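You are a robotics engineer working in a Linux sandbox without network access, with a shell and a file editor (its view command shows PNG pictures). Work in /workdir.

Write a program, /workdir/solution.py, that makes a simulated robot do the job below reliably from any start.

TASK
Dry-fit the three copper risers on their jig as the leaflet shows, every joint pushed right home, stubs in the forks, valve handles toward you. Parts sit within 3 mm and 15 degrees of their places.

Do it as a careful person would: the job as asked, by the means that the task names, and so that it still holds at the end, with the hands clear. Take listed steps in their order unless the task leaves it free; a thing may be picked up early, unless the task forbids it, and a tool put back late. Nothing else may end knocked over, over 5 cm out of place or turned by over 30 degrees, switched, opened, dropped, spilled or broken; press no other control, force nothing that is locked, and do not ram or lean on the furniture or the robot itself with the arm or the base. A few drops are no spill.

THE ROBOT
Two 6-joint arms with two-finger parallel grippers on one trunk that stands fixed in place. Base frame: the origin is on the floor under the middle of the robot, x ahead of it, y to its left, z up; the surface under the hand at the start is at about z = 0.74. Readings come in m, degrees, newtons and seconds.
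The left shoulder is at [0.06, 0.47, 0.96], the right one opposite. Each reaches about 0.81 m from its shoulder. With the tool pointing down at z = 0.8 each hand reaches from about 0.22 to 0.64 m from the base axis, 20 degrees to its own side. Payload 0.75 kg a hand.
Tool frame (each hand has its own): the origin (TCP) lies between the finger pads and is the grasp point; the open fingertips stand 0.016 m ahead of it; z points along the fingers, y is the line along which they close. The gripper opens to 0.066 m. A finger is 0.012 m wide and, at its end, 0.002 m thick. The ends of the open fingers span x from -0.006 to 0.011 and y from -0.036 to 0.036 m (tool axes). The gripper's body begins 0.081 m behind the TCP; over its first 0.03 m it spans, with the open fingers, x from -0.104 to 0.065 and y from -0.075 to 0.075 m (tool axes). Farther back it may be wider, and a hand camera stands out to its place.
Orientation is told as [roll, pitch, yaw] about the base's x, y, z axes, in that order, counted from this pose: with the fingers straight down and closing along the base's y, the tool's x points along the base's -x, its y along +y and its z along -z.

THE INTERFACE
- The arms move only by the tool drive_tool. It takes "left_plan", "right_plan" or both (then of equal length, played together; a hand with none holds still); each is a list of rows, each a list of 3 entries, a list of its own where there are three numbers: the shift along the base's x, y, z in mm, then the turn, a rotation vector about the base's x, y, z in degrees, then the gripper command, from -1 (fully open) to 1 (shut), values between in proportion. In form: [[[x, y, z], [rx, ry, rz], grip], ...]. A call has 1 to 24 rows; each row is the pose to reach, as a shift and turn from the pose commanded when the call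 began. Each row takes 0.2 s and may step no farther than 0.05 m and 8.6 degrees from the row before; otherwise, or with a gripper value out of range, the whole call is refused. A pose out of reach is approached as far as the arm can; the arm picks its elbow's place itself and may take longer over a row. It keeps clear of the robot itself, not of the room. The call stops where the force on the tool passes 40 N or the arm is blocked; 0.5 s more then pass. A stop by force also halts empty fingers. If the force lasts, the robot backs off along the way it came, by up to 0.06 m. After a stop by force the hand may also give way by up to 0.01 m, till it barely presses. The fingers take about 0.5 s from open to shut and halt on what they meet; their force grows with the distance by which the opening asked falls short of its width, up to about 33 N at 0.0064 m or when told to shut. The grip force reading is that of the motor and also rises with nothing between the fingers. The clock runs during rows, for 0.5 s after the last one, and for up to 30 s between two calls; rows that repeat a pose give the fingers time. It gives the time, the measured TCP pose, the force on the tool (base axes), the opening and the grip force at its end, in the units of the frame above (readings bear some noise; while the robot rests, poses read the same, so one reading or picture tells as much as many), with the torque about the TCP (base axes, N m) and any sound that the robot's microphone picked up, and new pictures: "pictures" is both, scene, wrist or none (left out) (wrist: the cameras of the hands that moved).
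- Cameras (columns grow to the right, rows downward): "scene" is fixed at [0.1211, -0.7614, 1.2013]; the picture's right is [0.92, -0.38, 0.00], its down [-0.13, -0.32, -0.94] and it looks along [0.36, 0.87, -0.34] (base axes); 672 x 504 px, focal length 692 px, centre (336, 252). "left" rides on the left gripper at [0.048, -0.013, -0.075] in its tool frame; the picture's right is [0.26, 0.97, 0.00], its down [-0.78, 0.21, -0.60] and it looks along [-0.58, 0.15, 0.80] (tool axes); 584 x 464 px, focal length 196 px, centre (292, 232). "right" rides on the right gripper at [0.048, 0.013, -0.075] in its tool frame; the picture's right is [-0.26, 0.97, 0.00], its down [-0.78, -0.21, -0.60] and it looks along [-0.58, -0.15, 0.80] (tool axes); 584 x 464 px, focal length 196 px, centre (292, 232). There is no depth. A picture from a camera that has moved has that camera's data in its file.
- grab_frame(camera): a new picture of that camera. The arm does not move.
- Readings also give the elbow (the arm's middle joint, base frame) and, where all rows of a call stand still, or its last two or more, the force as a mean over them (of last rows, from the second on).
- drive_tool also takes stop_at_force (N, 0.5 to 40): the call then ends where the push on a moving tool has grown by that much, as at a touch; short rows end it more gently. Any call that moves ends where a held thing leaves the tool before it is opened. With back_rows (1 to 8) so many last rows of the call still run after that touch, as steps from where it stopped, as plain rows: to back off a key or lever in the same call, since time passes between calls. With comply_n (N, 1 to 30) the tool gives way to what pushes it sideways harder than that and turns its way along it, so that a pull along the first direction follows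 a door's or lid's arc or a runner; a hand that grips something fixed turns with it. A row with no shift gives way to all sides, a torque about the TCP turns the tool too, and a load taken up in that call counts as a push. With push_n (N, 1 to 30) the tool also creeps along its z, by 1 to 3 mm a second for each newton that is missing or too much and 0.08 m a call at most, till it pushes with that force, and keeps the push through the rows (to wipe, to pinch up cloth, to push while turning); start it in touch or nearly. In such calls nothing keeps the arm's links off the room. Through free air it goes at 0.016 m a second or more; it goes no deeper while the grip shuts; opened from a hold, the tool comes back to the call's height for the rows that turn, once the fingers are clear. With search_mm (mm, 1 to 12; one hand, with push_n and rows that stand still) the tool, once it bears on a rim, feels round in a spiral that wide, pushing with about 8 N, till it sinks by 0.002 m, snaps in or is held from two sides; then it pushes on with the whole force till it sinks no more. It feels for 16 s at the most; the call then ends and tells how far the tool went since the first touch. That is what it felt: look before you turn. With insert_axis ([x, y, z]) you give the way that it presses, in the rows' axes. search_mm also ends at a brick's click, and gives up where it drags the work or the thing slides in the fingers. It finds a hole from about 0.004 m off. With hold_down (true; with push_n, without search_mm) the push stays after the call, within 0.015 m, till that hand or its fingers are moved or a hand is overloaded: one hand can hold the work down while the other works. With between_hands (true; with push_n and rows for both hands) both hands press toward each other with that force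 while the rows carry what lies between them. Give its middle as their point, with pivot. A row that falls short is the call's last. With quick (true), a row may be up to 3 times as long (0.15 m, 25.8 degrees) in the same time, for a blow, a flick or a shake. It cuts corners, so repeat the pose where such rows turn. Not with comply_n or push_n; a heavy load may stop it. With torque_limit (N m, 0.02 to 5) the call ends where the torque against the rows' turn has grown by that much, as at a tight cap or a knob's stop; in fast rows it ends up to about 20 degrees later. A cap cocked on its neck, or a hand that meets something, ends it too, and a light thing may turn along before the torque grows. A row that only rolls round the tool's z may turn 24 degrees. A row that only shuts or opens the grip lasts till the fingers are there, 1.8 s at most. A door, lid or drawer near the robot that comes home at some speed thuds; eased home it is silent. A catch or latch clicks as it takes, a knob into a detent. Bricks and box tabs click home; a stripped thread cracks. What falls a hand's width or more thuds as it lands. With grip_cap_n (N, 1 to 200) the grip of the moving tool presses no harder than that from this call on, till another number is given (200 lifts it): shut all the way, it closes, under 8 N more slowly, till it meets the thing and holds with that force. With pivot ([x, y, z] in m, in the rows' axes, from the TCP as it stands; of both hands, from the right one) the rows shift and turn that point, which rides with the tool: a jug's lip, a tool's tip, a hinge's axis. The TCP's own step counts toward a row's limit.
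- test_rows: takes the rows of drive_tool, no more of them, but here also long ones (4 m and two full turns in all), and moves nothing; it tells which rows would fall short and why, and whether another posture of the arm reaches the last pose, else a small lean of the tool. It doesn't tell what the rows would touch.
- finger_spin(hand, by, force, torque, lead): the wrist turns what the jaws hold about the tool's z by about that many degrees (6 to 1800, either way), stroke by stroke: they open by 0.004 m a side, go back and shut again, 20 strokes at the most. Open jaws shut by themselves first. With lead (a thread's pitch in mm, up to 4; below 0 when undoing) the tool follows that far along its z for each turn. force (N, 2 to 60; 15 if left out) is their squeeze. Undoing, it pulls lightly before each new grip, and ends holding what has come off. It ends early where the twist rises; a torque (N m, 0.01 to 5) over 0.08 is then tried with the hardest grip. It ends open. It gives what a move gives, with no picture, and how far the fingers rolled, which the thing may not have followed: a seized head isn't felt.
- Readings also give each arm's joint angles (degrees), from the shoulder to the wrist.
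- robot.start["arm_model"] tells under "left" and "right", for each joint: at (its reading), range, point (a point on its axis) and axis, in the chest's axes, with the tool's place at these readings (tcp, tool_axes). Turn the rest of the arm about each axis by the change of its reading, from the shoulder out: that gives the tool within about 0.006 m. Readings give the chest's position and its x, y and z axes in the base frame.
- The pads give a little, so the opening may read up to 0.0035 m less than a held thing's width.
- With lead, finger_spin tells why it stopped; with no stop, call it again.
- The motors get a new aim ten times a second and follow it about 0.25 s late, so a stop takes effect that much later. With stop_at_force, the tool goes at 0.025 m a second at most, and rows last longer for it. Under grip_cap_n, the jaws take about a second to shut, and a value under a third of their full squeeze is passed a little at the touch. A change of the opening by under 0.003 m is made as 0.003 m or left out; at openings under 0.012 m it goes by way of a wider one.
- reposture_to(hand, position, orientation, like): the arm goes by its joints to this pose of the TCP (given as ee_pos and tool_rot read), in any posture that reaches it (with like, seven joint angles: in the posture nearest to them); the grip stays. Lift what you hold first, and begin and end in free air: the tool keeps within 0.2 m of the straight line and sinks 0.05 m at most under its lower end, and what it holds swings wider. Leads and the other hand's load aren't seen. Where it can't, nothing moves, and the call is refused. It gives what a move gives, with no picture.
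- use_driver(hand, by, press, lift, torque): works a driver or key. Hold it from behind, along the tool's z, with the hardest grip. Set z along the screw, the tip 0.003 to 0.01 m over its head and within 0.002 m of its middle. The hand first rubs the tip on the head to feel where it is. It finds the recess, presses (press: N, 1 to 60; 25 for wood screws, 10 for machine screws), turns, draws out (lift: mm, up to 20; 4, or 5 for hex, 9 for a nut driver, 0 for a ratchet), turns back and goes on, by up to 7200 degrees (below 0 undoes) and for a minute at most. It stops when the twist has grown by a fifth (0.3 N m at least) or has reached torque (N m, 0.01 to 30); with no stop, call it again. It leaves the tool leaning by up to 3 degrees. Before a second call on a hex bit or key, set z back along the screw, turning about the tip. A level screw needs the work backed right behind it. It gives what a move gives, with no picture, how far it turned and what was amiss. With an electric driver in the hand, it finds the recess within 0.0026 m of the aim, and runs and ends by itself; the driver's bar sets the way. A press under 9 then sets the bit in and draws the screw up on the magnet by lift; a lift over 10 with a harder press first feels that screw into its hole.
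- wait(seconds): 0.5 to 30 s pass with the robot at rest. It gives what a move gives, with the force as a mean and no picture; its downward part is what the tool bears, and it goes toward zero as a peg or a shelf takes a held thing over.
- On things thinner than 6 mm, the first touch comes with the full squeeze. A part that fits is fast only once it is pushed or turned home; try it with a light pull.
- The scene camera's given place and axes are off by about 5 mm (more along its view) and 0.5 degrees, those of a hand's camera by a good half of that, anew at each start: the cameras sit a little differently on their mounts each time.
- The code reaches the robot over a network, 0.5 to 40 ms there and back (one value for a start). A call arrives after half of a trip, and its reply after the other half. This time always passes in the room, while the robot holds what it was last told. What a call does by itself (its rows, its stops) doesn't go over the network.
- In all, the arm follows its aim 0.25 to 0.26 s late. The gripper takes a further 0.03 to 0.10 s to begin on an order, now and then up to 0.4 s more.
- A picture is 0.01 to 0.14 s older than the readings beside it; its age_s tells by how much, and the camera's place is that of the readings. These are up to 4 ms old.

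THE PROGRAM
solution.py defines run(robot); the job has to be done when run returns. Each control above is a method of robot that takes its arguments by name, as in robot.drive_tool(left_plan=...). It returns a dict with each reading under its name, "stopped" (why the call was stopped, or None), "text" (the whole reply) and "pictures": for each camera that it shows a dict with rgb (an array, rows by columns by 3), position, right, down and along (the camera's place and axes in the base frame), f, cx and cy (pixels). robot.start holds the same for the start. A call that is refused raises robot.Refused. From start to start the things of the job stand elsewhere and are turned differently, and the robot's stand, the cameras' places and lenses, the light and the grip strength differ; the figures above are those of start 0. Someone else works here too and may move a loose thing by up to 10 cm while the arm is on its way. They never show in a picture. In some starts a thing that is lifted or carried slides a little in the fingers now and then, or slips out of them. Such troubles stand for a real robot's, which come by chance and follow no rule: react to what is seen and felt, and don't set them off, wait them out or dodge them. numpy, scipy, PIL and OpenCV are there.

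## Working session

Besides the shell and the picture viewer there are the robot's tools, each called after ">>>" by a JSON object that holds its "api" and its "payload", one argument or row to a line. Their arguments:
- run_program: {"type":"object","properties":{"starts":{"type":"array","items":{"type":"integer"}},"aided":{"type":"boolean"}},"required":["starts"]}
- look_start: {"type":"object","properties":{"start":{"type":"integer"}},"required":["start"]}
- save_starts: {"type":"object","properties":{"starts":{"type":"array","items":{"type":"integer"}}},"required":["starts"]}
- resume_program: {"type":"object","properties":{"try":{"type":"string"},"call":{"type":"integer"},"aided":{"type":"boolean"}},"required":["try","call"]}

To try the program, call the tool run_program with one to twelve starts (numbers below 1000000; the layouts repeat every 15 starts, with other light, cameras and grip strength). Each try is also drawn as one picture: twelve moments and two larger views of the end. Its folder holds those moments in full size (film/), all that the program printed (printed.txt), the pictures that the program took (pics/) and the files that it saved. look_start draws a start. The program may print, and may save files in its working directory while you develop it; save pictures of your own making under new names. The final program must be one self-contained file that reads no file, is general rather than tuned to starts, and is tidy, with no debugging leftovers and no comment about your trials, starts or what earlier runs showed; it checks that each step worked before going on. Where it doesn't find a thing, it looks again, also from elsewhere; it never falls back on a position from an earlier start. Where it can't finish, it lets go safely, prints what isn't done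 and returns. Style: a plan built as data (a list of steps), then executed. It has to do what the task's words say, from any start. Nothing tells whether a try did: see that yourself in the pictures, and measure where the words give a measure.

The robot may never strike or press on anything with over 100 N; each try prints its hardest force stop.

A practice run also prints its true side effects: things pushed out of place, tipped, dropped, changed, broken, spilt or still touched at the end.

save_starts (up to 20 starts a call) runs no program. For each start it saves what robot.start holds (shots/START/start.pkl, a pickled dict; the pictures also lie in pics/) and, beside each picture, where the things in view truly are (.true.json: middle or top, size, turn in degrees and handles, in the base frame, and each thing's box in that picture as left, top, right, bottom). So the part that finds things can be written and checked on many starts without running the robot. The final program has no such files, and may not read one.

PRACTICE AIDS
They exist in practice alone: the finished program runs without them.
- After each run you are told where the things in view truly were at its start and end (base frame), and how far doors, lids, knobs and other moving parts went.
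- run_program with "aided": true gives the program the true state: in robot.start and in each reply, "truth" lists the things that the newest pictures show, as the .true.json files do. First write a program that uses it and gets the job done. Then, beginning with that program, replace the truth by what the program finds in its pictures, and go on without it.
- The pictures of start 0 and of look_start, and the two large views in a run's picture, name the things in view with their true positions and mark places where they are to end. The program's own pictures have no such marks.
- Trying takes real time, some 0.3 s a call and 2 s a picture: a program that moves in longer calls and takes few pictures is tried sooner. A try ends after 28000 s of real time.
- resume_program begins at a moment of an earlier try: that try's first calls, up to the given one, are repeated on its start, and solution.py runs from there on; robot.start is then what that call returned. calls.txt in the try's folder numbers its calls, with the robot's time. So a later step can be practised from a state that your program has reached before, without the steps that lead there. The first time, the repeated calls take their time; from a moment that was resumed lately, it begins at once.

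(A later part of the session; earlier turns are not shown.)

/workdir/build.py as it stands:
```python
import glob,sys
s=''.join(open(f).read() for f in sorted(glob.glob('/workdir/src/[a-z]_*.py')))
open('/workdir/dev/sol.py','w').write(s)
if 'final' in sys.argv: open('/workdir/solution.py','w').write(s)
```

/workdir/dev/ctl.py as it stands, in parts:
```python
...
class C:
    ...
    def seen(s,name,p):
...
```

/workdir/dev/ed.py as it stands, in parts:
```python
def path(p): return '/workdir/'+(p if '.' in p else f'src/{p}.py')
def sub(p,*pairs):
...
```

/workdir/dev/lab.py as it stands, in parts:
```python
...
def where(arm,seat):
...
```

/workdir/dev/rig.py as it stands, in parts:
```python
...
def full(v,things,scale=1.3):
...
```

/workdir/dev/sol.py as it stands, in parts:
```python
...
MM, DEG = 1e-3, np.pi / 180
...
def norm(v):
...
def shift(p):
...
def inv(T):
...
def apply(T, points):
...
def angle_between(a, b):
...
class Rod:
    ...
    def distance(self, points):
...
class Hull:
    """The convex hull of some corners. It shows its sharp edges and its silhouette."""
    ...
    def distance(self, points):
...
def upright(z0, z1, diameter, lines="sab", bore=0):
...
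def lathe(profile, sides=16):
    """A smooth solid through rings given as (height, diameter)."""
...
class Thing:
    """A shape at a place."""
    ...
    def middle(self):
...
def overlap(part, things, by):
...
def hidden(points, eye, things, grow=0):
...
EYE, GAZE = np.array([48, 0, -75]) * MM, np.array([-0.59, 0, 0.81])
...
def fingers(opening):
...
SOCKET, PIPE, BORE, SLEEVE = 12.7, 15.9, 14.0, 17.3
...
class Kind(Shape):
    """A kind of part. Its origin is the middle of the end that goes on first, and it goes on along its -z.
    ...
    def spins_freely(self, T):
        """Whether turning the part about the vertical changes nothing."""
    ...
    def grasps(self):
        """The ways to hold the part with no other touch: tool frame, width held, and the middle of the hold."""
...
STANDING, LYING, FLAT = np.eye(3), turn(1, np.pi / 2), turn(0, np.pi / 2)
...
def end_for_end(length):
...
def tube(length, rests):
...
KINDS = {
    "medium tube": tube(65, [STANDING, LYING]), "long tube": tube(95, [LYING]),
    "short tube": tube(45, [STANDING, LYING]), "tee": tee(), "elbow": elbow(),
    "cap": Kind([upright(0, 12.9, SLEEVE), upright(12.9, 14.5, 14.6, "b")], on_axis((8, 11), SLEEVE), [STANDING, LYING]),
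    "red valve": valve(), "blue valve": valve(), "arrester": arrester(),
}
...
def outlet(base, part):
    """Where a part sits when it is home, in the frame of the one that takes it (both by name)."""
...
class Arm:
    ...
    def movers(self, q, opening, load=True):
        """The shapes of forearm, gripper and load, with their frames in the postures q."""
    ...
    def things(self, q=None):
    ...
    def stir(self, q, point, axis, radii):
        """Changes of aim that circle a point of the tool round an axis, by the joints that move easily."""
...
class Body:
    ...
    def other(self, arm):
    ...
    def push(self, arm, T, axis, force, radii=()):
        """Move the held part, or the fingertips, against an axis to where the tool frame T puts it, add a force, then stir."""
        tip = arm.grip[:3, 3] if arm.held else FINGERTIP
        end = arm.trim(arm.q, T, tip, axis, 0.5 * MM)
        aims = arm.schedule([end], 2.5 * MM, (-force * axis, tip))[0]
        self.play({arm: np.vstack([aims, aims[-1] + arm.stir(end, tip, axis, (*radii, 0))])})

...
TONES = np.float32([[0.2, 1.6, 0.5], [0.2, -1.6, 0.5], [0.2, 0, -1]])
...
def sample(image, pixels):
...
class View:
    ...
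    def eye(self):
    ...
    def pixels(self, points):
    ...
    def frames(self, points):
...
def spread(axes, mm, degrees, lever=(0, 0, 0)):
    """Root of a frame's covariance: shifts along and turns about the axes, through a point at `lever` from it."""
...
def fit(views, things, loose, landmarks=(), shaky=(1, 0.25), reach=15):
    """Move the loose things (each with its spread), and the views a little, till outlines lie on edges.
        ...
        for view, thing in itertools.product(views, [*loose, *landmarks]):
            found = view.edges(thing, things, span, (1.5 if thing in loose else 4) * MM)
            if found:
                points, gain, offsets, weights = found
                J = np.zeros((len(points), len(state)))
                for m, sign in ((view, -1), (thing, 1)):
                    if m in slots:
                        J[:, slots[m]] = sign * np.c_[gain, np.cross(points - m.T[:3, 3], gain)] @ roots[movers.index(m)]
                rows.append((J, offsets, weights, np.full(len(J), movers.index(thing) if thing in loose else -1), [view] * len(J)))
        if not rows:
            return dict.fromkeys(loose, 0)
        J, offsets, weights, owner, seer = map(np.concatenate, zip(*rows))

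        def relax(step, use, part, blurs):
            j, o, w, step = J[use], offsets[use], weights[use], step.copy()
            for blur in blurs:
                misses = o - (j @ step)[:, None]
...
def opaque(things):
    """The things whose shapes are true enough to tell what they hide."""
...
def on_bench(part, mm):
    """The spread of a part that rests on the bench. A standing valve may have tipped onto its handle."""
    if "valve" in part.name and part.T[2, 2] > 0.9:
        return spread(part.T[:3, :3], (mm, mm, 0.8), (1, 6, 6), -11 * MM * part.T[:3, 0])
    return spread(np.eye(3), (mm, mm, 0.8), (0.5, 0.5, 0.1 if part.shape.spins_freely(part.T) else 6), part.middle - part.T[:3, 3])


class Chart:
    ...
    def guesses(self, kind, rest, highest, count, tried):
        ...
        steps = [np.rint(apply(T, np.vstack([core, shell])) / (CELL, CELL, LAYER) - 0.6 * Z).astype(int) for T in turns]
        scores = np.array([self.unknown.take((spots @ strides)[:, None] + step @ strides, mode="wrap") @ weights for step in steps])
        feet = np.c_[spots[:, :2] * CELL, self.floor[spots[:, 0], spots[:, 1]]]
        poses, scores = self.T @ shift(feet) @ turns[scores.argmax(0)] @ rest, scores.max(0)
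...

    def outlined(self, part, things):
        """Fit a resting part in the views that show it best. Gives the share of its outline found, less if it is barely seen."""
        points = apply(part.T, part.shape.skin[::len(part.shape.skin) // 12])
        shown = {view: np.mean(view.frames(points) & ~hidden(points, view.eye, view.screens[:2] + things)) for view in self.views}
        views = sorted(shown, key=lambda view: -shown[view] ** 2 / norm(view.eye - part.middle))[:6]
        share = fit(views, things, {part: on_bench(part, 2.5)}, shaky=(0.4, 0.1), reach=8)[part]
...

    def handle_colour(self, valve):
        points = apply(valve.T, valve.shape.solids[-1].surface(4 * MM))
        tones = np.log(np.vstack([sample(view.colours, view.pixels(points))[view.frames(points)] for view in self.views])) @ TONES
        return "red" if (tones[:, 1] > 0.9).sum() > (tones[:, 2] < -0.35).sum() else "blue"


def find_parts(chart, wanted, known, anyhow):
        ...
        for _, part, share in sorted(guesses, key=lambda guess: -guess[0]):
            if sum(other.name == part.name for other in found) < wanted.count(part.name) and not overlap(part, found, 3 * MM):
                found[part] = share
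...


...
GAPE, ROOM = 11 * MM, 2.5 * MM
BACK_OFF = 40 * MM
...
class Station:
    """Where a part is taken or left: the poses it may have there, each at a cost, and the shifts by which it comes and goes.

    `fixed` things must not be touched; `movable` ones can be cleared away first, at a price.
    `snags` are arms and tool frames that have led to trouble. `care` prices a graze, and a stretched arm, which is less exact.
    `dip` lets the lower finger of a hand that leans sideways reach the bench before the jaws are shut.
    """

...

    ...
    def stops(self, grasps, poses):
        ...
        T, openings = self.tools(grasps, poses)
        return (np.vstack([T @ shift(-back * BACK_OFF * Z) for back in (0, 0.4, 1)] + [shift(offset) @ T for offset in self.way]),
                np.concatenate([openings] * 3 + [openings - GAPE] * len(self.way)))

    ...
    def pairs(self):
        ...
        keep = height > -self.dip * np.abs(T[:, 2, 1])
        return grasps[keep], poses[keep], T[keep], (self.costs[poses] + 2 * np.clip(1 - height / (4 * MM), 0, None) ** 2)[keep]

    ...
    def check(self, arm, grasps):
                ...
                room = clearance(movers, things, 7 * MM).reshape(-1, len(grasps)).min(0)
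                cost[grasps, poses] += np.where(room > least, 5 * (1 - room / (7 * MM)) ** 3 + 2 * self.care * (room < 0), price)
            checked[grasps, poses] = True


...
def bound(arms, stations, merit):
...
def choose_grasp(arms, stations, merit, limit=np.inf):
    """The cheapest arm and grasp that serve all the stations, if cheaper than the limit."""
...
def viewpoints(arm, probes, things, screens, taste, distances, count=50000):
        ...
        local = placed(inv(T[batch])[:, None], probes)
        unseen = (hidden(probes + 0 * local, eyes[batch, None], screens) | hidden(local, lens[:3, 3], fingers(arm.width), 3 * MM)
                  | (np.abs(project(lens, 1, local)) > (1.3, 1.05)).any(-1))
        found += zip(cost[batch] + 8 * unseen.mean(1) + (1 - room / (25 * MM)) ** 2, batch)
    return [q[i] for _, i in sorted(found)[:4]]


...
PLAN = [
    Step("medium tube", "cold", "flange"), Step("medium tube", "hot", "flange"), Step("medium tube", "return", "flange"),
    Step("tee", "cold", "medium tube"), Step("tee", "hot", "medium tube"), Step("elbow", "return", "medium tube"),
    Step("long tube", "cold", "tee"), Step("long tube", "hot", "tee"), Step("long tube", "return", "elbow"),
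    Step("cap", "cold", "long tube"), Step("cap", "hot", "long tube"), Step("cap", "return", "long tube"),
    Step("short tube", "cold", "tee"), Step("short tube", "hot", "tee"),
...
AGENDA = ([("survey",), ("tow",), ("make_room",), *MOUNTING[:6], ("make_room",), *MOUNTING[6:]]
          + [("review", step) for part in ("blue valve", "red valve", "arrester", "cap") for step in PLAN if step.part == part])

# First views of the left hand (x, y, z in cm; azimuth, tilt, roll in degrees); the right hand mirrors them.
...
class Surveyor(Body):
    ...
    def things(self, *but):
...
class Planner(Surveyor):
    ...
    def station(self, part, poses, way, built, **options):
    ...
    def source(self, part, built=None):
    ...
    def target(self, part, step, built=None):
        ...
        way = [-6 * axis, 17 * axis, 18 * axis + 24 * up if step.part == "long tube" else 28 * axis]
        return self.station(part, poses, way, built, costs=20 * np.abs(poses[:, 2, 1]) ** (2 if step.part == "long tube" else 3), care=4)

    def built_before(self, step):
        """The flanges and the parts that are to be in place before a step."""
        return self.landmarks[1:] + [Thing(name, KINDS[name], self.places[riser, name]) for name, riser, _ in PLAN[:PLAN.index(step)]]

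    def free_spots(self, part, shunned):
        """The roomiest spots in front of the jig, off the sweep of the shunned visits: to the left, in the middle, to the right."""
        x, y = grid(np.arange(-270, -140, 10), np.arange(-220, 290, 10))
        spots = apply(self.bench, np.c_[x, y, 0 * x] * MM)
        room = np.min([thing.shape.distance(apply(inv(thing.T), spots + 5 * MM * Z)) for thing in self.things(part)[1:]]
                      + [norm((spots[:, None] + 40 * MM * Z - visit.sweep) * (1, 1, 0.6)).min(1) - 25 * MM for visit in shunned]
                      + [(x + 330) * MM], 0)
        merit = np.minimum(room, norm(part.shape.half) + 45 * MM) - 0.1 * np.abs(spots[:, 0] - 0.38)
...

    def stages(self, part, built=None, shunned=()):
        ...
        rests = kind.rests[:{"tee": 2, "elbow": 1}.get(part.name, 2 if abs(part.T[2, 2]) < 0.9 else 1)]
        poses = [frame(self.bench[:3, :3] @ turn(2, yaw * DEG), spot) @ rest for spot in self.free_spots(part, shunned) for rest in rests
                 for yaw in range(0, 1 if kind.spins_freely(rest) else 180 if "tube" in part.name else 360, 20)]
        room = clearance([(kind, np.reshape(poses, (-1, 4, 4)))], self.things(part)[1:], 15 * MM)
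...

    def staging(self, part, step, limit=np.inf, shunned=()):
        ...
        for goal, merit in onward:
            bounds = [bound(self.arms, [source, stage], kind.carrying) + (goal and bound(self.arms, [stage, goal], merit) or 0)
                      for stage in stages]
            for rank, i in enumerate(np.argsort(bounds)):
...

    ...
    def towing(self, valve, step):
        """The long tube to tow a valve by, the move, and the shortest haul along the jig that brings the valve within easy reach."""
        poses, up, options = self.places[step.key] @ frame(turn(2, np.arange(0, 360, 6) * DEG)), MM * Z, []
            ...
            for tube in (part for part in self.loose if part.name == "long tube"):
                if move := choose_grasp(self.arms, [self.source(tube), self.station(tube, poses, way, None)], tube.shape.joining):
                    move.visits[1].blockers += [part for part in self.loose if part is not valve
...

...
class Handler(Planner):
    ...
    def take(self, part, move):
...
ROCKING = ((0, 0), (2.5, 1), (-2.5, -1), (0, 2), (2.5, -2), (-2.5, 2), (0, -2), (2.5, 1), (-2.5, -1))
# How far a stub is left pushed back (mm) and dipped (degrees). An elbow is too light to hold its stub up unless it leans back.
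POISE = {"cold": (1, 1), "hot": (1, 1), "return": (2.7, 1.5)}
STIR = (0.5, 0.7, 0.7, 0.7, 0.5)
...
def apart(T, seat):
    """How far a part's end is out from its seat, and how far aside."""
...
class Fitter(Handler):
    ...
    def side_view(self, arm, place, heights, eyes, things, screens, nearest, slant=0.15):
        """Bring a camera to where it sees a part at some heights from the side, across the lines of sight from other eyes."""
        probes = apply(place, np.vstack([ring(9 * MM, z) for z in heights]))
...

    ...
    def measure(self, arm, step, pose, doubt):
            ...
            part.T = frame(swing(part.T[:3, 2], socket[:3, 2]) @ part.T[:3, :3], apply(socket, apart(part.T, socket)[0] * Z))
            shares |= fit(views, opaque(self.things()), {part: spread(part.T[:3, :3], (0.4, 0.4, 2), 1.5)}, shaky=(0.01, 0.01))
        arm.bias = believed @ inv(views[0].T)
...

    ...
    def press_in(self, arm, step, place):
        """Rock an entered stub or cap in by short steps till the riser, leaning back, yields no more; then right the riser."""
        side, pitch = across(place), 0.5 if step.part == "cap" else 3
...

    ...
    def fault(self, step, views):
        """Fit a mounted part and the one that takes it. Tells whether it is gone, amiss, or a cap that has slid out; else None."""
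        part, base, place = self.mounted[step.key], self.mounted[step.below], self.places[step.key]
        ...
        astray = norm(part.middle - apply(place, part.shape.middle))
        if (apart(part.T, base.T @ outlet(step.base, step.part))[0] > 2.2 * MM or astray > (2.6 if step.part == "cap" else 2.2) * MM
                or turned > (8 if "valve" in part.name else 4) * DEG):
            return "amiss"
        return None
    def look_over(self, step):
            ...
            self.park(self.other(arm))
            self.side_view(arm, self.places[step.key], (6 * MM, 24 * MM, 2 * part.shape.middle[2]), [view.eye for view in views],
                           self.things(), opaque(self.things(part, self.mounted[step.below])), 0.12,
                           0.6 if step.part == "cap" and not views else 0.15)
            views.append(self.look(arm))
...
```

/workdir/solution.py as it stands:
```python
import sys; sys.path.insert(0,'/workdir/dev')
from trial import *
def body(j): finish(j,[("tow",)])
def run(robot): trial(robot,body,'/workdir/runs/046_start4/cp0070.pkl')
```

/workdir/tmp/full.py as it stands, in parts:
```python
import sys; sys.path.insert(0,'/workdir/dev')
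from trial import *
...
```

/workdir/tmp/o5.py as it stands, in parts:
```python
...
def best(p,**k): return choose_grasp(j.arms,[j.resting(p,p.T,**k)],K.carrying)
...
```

```bash
cd /workdir && sed -n 205,376p src/b_shapes.py; cat dev/ed.py
```

```text
PALM = Shape(box((-25, 25), (-75, 75), (-100, -76)), box((25, 65), (-28, 28), (-105, -68)),
             box((-110, -25), (-22, 22), (-140, -85)), box((-35, 35), (-40, 40), (-235, -100)), step=11, pad=4)
FOREARM = Shape(Rod((0, 0, 0), (-300, 0, 0), 70), step=22, pad=10)
OPEN, FINGERTIP = 0.066, 16 * MM * Z
EYE, GAZE = np.array([48, 0, -75]) * MM, np.array([-0.59, 0, 0.81])


def hand(T, opening):
    """The gripper's shapes with their frames."""
    return [(PALM, T)] + [(finger, T @ shift(np.multiply.outer(opening, side * Y / 2)))
                          for finger, side in zip(FINGERS, (1, -1))]


def fingers(opening):
    return [Thing("finger", shape, T) for shape, T in hand(np.eye(4), opening)[1:]]


def lowest(T, opening):
    """The height of the gripper's lowest corner."""
    palm, finger = np.vstack([s.corners for s in PALM.solids]), np.vstack([f.solids[0].corners for f in FINGERS])
    return T[:, 2, 3] + np.minimum((palm @ T[:, 2, :3].T).min(0) - 2 * PALM.pad,
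                                   (finger @ T[:, 2, :3].T).min(0) - np.abs(T[:, 2, 1]) * opening / 2)


# ---------------------------------------------------------------- the kit (mm)

SOCKET, PIPE, BORE, SLEEVE = 12.7, 15.9, 14.0, 17.3
RISERS = {"hot": 80, "cold": 0, "return": -80}
COLLAR, BOARD, LEG = 22, 18, 28.5


class Kind(Shape):
    """A kind of part. Its origin is the middle of the end that goes on first, and it goes on along its -z.

    `holds` are the places to take it by (middle, axis, width, degrees between grasps round the axis, cost),
    `flip` turns it into its own likeness, and `rests` are the ways it stands or lies on the bench.
    """

    def __init__(self, solids, holds, rests, flip=None, round=True):
        super().__init__(*solids)
        self.holds, self.round = holds, round
        self.likenesses = np.array([np.eye(4)] + ([] if flip is None else [flip]))
        self.rests = [frame(R, -(R @ self.middle) * (1, 1, 0) - Z * (self.skin @ R[2]).min()) for R in rests]

    def spins_freely(self, T):
        """Whether turning the part about the vertical changes nothing."""
        return self.round and abs(T[2, 2]) > 0.9

    @cached_property
    def grasps(self):
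        """The ways to hold the part with no other touch: tool frame, width held, and the middle of the hold."""
        rows = []
        for middle, axis, diameter, step, cost in self.holds:
            spin, lean, past = grid(np.arange(0, 360, 360 if self.round else step), np.arange(-170, 181, 10), (2, 8, 12))
            R = swing(Z, axis) @ turn(2, spin * DEG) @ leaning(0, lean * DEG, 0)
            rows += [(T, diameter * MM, middle * MM, cost) for T in frame(R, (middle - R[:, :, 2] * past[:, None]) * MM)]
        grasps = np.rec.array(rows, dtype=[("tool", float, (4, 4)), ("width", float), ("middle", float, 3), ("cost", float)])
        for back, wider, need in ((0, 0, -0.3), (0, 10, 2), (15, 10, 2), (30, 10, 2)):
            movers = hand(grasps.tool @ shift(-back * MM * Z), grasps.width + wider * MM)
            grasps = grasps[clearance(movers, [Thing("", self, np.eye(4))], 3 * MM) > need * MM]
        return grasps

    @cached_property
    def carrying(self):
        """What each grasp costs for carrying: a shallow hold, a hold far from the middle."""
        grasps = self.grasps
        shallow = norm(grasps.middle - grasps.tool[:, :3, 3]) / (14 * MM)
        return grasps.cost + shallow ** 2 + norm(grasps.middle - self.middle) / (60 * MM)

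    @cached_property
    def joining(self):
        """What each grasp costs at a joint: also a long lever, and a poor view of the joint from the hand's camera."""
        grasps = self.grasps
        eyes = placed(grasps.tool, EYE)
        toward = unit(eyes * (1, 1, 0) + 1e-6)
        probes = np.stack([(10 * np.cos(a) * toward + 10 * np.sin(a) * np.cross(Z, toward) + z * Z) * MM
                           for a in (-1.3, 0, 1.3) for z in (3, -5)], 1)
        local = placed(inv(grasps.tool)[:, None], probes)
        unseen = (hidden(local, EYE, fingers(np.median(grasps.width)), 2 * MM) | (angle_between(local - EYE, GAZE) > 47 * DEG)
                  | self.hides(np.eye(4), probes, eyes[:, None], -1.5 * MM))
        return (self.carrying + norm(grasps.middle) / (18 * MM) + 4 * grasps.tool[:, 2, 1] ** 2
                + 4 * unseen.mean(1) + 3 * unit(eyes)[:, 2] ** 4)


STANDING, LYING, FLAT = np.eye(3), turn(1, np.pi / 2), turn(0, np.pi / 2)


def on_axis(heights, diameter, cost=0):
    return [(z * Z, Z, diameter, 15, cost) for z in heights]


def end_for_end(length):
    return frame(turn(0, np.pi), length * MM * Z)


def tube(length, rests):
    holds = on_axis(np.arange(length - 6, 10, -7), PIPE) + on_axis([length - 2.5], PIPE, 4)
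    return Kind([upright(0, length, PIPE, "sabAB", BORE)], holds, rests, end_for_end(length))


def tee():
    return Kind([upright(0, SOCKET, SLEEVE, "saA", 16), upright(SOCKET, 50 - SOCKET, 16.2, "s"),
                 upright(50 - SOCKET, 50, SLEEVE, "sbB", 16), Rod((0, 0, 25), (SOCKET - 25, 0, 25), 16.2, "s"),
                 Rod((SOCKET - 25, 0, 25), (-25, 0, 25), SLEEVE, "sbB", 16)],
                on_axis((6, 44), SLEEVE) + [(np.array([-19, 0, 25]), X, SLEEVE, 15, 0)], [FLAT, STANDING], end_for_end(50), False)


def elbow():
    t, r = np.linspace(0, np.pi / 2, 5), LEG - SOCKET
    bend = np.c_[r * np.cos(t) - r, 0 * t, SOCKET + r * np.sin(t)]
    return Kind([upright(0, SOCKET, SLEEVE, "saA", 16), Rod((-r, 0, LEG), (-LEG, 0, LEG), SLEEVE, "sbB", 16)]
                + [Rod(a, b, 16.2, "s") for a, b in zip(bend, bend[1:])],
                on_axis([7], SLEEVE) + [(np.array([7 - LEG, 0, LEG]), X, SLEEVE, 15, 0)], [FLAT, turn(1, 129 * DEG)],
                frame(np.array([Z, -Y, X]), LEG * MM * (Z - X)), False)


def valve():
    wing = [(x, y * side, 24.5 + z * end) for side in (-1, 1) for end in (-1, 1) for x, y, z in (
        (-18, 2.8, 0), (-21.8, 2.6, 19.4), (-23.6, 2.2, 21), (-32, 2.2, 21), (-34.4, 2.2, 19.8), (-35.3, 2.2, 17), (-33.6, 2.9, 17))]
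    return Kind([upright(0, 14, 21.8, "sa"), upright(14, 27.8, 26, "sa"), lathe([(27.8, 29), (36.2, 29)], 6),
                 upright(36.2, 49, 21.8, "sbB", 19.3), cushion((-34, -15.5), (-7, 7), (17.5, 31.5), 1.5), Hull(wing, sharp=np.pi)],
                on_axis((7, 43), 21.8) + on_axis([20], 25.5) + [(np.array([-29, 0, 38]), Z, 5.8, 180, 0)],
                [STANDING, FLAT, FLAT.T], None, False)


def arrester():
    return Kind([upright(0, 23, 15.7, "sa"), lathe([(22, 15), (26, 26.2), (71.2, 26.2), (76, 22.4), (78.5, 12.2), (79.3, 5)], 20)],
                on_axis((33, 42, 51, 60, 66), 26), [STANDING, LYING])


JIG = Shape(box((-80, 35), (-120, 120), (-BOARD, 0)), *[Rod((0, y, 0), (0, y, 4), 48, "b") for y in RISERS.values()],
            *[box((-50, -46), y + np.array(ys), zs) for y in RISERS.values()
              for ys, zs in (((-14, 14), (0, 79)), ((-14, -9), (79, 93)), ((9, 14), (79, 93)))])
LABELS = Shape(*[box((-76, -60), (y - 27, y + 27), (-1, 0)) for y in RISERS.values()])
FLANGE = Shape(upright(4, COLLAR, 22.3, "sbB", 16))
FLANGES = {riser: shift(np.array([0, y, 25 - LEG if riser == "return" else 0]) * MM) for riser, y in RISERS.items()}
DEPTHS = {"medium tube": 11.7, "cap": 13.7}
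TOPS = {"flange": COLLAR, "medium tube": 65, "long tube": 95, "short tube": 45, "tee": 50, "cap": 14.5,
        "red valve": 49, "blue valve": 49}
BRANCHES = {"tee": 25, "elbow": LEG}
KINDS = {
    "medium tube": tube(65, [STANDING, LYING]), "long tube": tube(95, [LYING]),
    "short tube": tube(45, [STANDING, LYING]), "tee": tee(), "elbow": elbow(),
    "cap": Kind([upright(0, 12.9, SLEEVE), upright(12.9, 14.5, 14.6, "b")], on_axis((8, 11), SLEEVE), [STANDING, LYING]),
    "red valve": valve(), "blue valve": valve(), "arrester": arrester(),
}


def depth(part):
    """How deep a part goes into its joint, by its name."""
    return DEPTHS.get(part, SOCKET) * MM


def outlet(base, part):
    """Where a part sits when it is home, in the frame of the one that takes it (both by name)."""
    if part == "long tube":
        return frame(turn(1, -np.pi / 2), np.array([SOCKET - BRANCHES[base], 0, BRANCHES[base]]) * MM)
    return shift((TOPS[base] * MM - depth(part)) * Z)


# What stands fixed round the jig, in the jig's frame: the bench, the tube rack and cradle, and the next stations.
BENCH_HEIGHT = 0.74
BENCH = Shape(box((-312, 500), (-900, 900), (-60, -BOARD), False))
RACK = Shape(box((-155, 25), (152, 238), (-BOARD, 2)))
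RACK_HOLES = shift(np.array([(x, y, -12.5) for x in (-137, -89, -41, 7) for y in (172, 218)]) * MM)
CRADLE = Shape(box((-125, 15), (-220, -160), (-20, -12)))
NEIGHBOURS = [Shape(box(xs, ys, (-BOARD, top), False)) for xs, ys, top in (
    ((-136, -10), (304, 357), 78), ((-10, 50), (304, 357), 28), ((-58, 58), (400, 700), 150), ((-180, -128), (380, 700), 60),
    ((-258, -222), (332, 700), 10), ((-270, -148), (-362, -260), 14), ((-200, 60), (-700, -380), 110))]
NEIGHBOURS += [Shape(Rod((x, -323, -BOARD), (x, -323, top), diameter, "")) for x, top, diameter in (
    (-81, 26, 44), (-1, 24, 46), (-1, 34, 34), (-1, 48, 20))]
PLINTH = Shape(box((-300, 205), (-700, 700), (0, 840), False))
def path(p): return '/workdir/'+(p if '.' in p else f'src/{p}.py')
def sub(p,*pairs):
    p=path(p); s=open(p).read()
    for a,b in zip(pairs[::2],pairs[1::2]):
        assert a in s,(p,a); s=s.replace(a,b)
    open(p,'w').write(s)
def between(p,a,b,new):
    p=path(p); s=open(p).read(); i=s.index(a); k=s.index(b,i) if b else len(s)
    open(p,'w').write(s[:i]+new+s[k:])
```

```bash
cd /workdir && cp -r src tmp/src_047 && cat > tmp/e6.py <<'E'
import sys; sys.path.insert(0,'/workdir/dev')
from ed import *
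sub('b_shapes',
'''        grasps = np.rec.array(rows, dtype=[("tool", float, (4, 4)), ("width", float), ("middle", float, 3), ("cost", float)])''',
'''        grasps = np.rec.array(rows, dtype=[("tool", float, (4, 4)), ("width", float),
                                           ("middle", float, 3), ("cost", float)])''',
'''        unseen = (hidden(local, EYE, fingers(np.median(grasps.width)), 2 * MM) | (angle_between(local - EYE, GAZE) > 47 * DEG)
''','''        unseen = (hidden(local, EYE, fingers(np.median(grasps.width)), 2 * MM)
                  | (angle_between(local - EYE, GAZE) > 47 * DEG)
''',
'''(np.array([-19, 0, 25]), X, SLEEVE, 15, 0)], [FLAT, STANDING], end_for_end(50), False)''',
'''(np.array([-19, 0, 25]), X, SLEEVE, 15, 0)],
                [FLAT, STANDING], end_for_end(50), False)''',
'''(-23.6, 2.2, 21), (-32, 2.2, 21), (-34.4, 2.2, 19.8), (-35.3, 2.2, 17), (-33.6, 2.9, 17))]''',
'''(-23.6, 2.2, 21), (-32, 2.2, 21), (-34.4, 2.2, 19.8), (-35.3, 2.2, 17),
        (-33.6, 2.9, 17))]''',
'''(17.5, 31.5), 1.5), Hull(wing, sharp=np.pi)],''','''(17.5, 31.5), 1.5),
                 Hull(wing, sharp=np.pi)],''',
'''    return Kind([upright(0, 23, 15.7, "sa"), lathe(''','''    return Kind([upright(0, 23, 15.7, "sa"),
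                 lathe(''')
sub('c_arms','''        """Move the held part, or the fingertips, against an axis to where the tool frame T puts it, add a force, then stir."""''',
'''        """Move the held part or the fingertips against an axis to where the tool frame T puts it, add a force, then stir."""''')
sub('d_vision','''                rows.append((J, offsets, weights, np.full(len(J), movers.index(thing) if thing in loose else -1), [view] * len(J)))''',
'''                number = movers.index(thing) if thing in loose else -1
                rows.append((J, offsets, weights, np.full(len(J), number), [view] * len(J)))''')
sub('e_survey','''    return spread(np.eye(3), (mm, mm, 0.8), (0.5, 0.5, 0.1 if part.shape.spins_freely(part.T) else 6), part.middle - part.T[:3, 3])''',
'''    spin = 0.1 if part.shape.spins_freely(part.T) else 6
    return spread(np.eye(3), (mm, mm, 0.8), (0.5, 0.5, spin), part.middle - part.T[:3, 3])''',
'''        scores = np.array([self.unknown.take((spots @ strides)[:, None] + step @ strides, mode="wrap") @ weights for step in steps])''',
'''        scores = np.array([self.unknown.take((spots @ strides)[:, None] + step @ strides, mode="wrap") @ weights
                           for step in steps])''',
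'''"""Fit a resting part in the views that show it best. Gives the share of its outline found, less if it is barely seen."""''',
'''"""Fit a resting part in the views that show it best. Gives the share of its outline found, less if barely seen."""''',
'''~hidden(points, view.eye, view.screens[:2] + things)) for view in self.views}''','''~hidden(points, view.eye, view.screens[:2] + things))
                 for view in self.views}''',
'''        tones = np.log(np.vstack([sample(view.colours, view.pixels(points))[view.frames(points)] for view in self.views])) @ TONES''',
'''        colours = np.vstack([sample(view.colours, view.pixels(points))[view.frames(points)] for view in self.views])
        tones = np.log(colours) @ TONES''',
'''            if sum(other.name == part.name for other in found) < wanted.count(part.name) and not overlap(part, found, 3 * MM):''',
'''            room = wanted.count(part.name) - sum(other.name == part.name for other in found)
            if room > 0 and not overlap(part, found, 3 * MM):''')
sub('f_plan','''    """Where a part is taken or left: the poses it may have there, each at a cost, and the shifts by which it comes and goes.''',
'''    """Where a part is taken or left: the poses it may have there, each at a cost, and the shifts of its way in and out.''',
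'''    `snags` are arms and tool frames that have led to trouble. `care` prices a graze, and a stretched arm, which is less exact.
''','''    `snags` are arms and tool frames that have led to trouble.
    `care` prices a graze, and a stretched arm, which is less exact.
''',
'''        return (np.vstack([T @ shift(-back * BACK_OFF * Z) for back in (0, 0.4, 1)] + [shift(offset) @ T for offset in self.way]),
                np.concatenate([openings] * 3 + [openings - GAPE] * len(self.way)))''',
'''        frames = [T @ shift(-back * BACK_OFF * Z) for back in (0, 0.4, 1)] + [shift(offset) @ T for offset in self.way]
        return np.vstack(frames), np.concatenate([openings] * 3 + [openings - GAPE] * len(self.way))''',
'''        return grasps[keep], poses[keep], T[keep], (self.costs[poses] + 2 * np.clip(1 - height / (4 * MM), 0, None) ** 2)[keep]''',
'''        costs = self.costs[poses] + 2 * np.clip(1 - height / (4 * MM), 0, None) ** 2
        return grasps[keep], poses[keep], T[keep], costs[keep]''',
'''                cost[grasps, poses] += np.where(room > least, 5 * (1 - room / (7 * MM)) ** 3 + 2 * self.care * (room < 0), price)''',
'''                tight = 5 * (1 - room / (7 * MM)) ** 3 + 2 * self.care * (room < 0)
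                cost[grasps, poses] += np.where(room > least, tight, price)''',
'''        unseen = (hidden(probes + 0 * local, eyes[batch, None], screens) | hidden(local, lens[:3, 3], fingers(arm.width), 3 * MM)
''','''        unseen = (hidden(probes + 0 * local, eyes[batch, None], screens)
                  | hidden(local, lens[:3, 3], fingers(arm.width), 3 * MM)
''')
sub('g_job','''          + [("review", step) for part in ("blue valve", "red valve", "arrester", "cap") for step in PLAN if step.part == part])''',
'''          + [("review", step) for part in ("blue valve", "red valve", "arrester", "cap")
             for step in PLAN if step.part == part])''',
'''        return self.station(part, poses, way, built, costs=20 * np.abs(poses[:, 2, 1]) ** (2 if step.part == "long tube" else 3), care=4)''',
'''        costs = 20 * np.abs(poses[:, 2, 1]) ** (2 if step.part == "long tube" else 3)
        return self.station(part, poses, way, built, costs=costs, care=4)''',
'''        return self.landmarks[1:] + [Thing(name, KINDS[name], self.places[riser, name]) for name, riser, _ in PLAN[:PLAN.index(step)]]''',
'''        return self.landmarks[1:] + [Thing(name, KINDS[name], self.places[riser, name])
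                                     for name, riser, _ in PLAN[:PLAN.index(step)]]''',
'''"""The roomiest spots in front of the jig, off the sweep of the shunned visits: to the left, in the middle, to the right."""''',
'''"""The roomiest spots in front of the jig, off the sweep of the shunned visits: left, middle and right."""''',
'''        room = np.min([thing.shape.distance(apply(inv(thing.T), spots + 5 * MM * Z)) for thing in self.things(part)[1:]]
                      + [norm((spots[:, None] + 40 * MM * Z - visit.sweep) * (1, 1, 0.6)).min(1) - 25 * MM for visit in shunned]
                      + [(x + 330) * MM], 0)''',
'''        gaps = [thing.shape.distance(apply(inv(thing.T), spots + 5 * MM * Z)) for thing in self.things(part)[1:]]
        gaps += [norm((spots[:, None] + 40 * MM * Z - visit.sweep) * (1, 1, 0.6)).min(1) - 25 * MM for visit in shunned]
        room = np.min(gaps + [(x + 330) * MM], 0)''',
'''spot) @ rest for spot in self.free_spots(part, shunned) for rest in rests''','''spot) @ rest
                 for spot in self.free_spots(part, shunned) for rest in rests''',
'''            bounds = [bound(self.arms, [source, stage], kind.carrying) + (goal and bound(self.arms, [stage, goal], merit) or 0)
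                      for stage in stages]''',
'''            bounds = [bound(self.arms, [source, stage], kind.carrying)
                      + (bound(self.arms, [stage, goal], merit) if goal else 0) for stage in stages]''',
'''"""The long tube to tow a valve by, the move, and the shortest haul along the jig that brings the valve within easy reach."""''',
'''"""The long tube to tow a valve by, the move, and the shortest haul along the jig that brings it in easy reach."""''',
'''                if move := choose_grasp(self.arms, [self.source(tube), self.station(tube, poses, way, None)], tube.shape.joining):''',
'''                stations = [self.source(tube), self.station(tube, poses, way, None)]
                if move := choose_grasp(self.arms, stations, tube.shape.joining):''')
sub('h_work','''# How far a stub is left pushed back (mm) and dipped (degrees). An elbow is too light to hold its stub up unless it leans back.''',
'''# How far a stub is left pushed back (mm) and dipped (degrees). An elbow holds its stub up only if it leans back.''',
'''"return": (2.7, 1.5)''','''"return": (2.3, 1.5)''',
'''"""Bring a camera to where it sees a part at some heights from the side, across the lines of sight from other eyes."""''',
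'''"""Bring a camera to where it sees a part at some heights from the side, across the lines of sight of other eyes."""''',
'''            shares |= fit(views, opaque(self.things()), {part: spread(part.T[:3, :3], (0.4, 0.4, 2), 1.5)}, shaky=(0.01, 0.01))''',
'''            sliding = spread(part.T[:3, :3], (0.4, 0.4, 2), 1.5)
            shares |= fit(views, opaque(self.things()), {part: sliding}, shaky=(0.01, 0.01))''',
'''"""Rock an entered stub or cap in by short steps till the riser, leaning back, yields no more; then right the riser."""''',
'''"""Rock an entered stub or cap in by short steps till the riser, leaning back, yields no more; then right it."""''',
'''"""Fit a mounted part and the one that takes it. Tells whether it is gone, amiss, or a cap that has slid out; else None."""''',
'''"""Fit a mounted part and the one that takes it. Tells if it is gone, amiss, or a cap that has slid out; else None."""''',
'''        if (apart(part.T, base.T @ outlet(step.base, step.part))[0] > 2.2 * MM or astray > (2.6 if step.part == "cap" else 2.2) * MM
                or turned > (8 if "valve" in part.name else 4) * DEG):
''','''        out = apart(part.T, base.T @ outlet(step.base, step.part))[0]
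        if out > 2.2 * MM or astray > 2.3 * MM or turned > (8 if "valve" in part.name else 4) * DEG:
''',
'''            self.side_view(arm, self.places[step.key], (6 * MM, 24 * MM, 2 * part.shape.middle[2]), [view.eye for view in views],
                           self.things(), opaque(self.things(part, self.mounted[step.below])), 0.12,
                           0.6 if step.part == "cap" and not views else 0.15)''',
'''            self.side_view(arm, self.places[step.key], (6 * MM, 24 * MM, 2 * part.shape.middle[2]),
                           [view.eye for view in views], self.things(), opaque(self.things(part, self.mounted[step.below])),
                           0.12, 0.6 if step.part == "cap" and not views else 0.15)''')
E
python3 tmp/e6.py && python3 build.py && awk 'length>125{print FILENAME":"FNR": "length}' src/*.py; python3 -c "import sys; sys.path.insert(0,'dev'); import sol"; python3 -m pyflakes dev/sol.py 2>&1 | head; cp tmp/full.py solution.py; cat solution.py
```

```text
src/h_work.py:323: 126
python3.13: No module named pyflakes
import sys; sys.path.insert(0,'/workdir/dev')
from trial import *
def body(j): finish(j,AGENDA)
def run(robot): trial(robot,body)
```

```bash
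cd /workdir && python3 - <<'E'
import sys; sys.path.insert(0,'/workdir/dev')
from ed import *
sub('h_work','if out > 2.2 * MM or astray > 2.3 * MM or turned','if max(out, astray) > 2.2 * MM or turned',
'"""Fit a mounted part and the one that takes it. Tells if it is gone, amiss, or a cap that has slid out; else None."""','"""Fit a mounted part and the one that takes it. Tells if it is gone, amiss, or a cap that slid out; else None."""')
E
python3 build.py && python3 -c "import sys; sys.path.insert(0,'dev'); import sol" && echo ok
```

```text
ok
```

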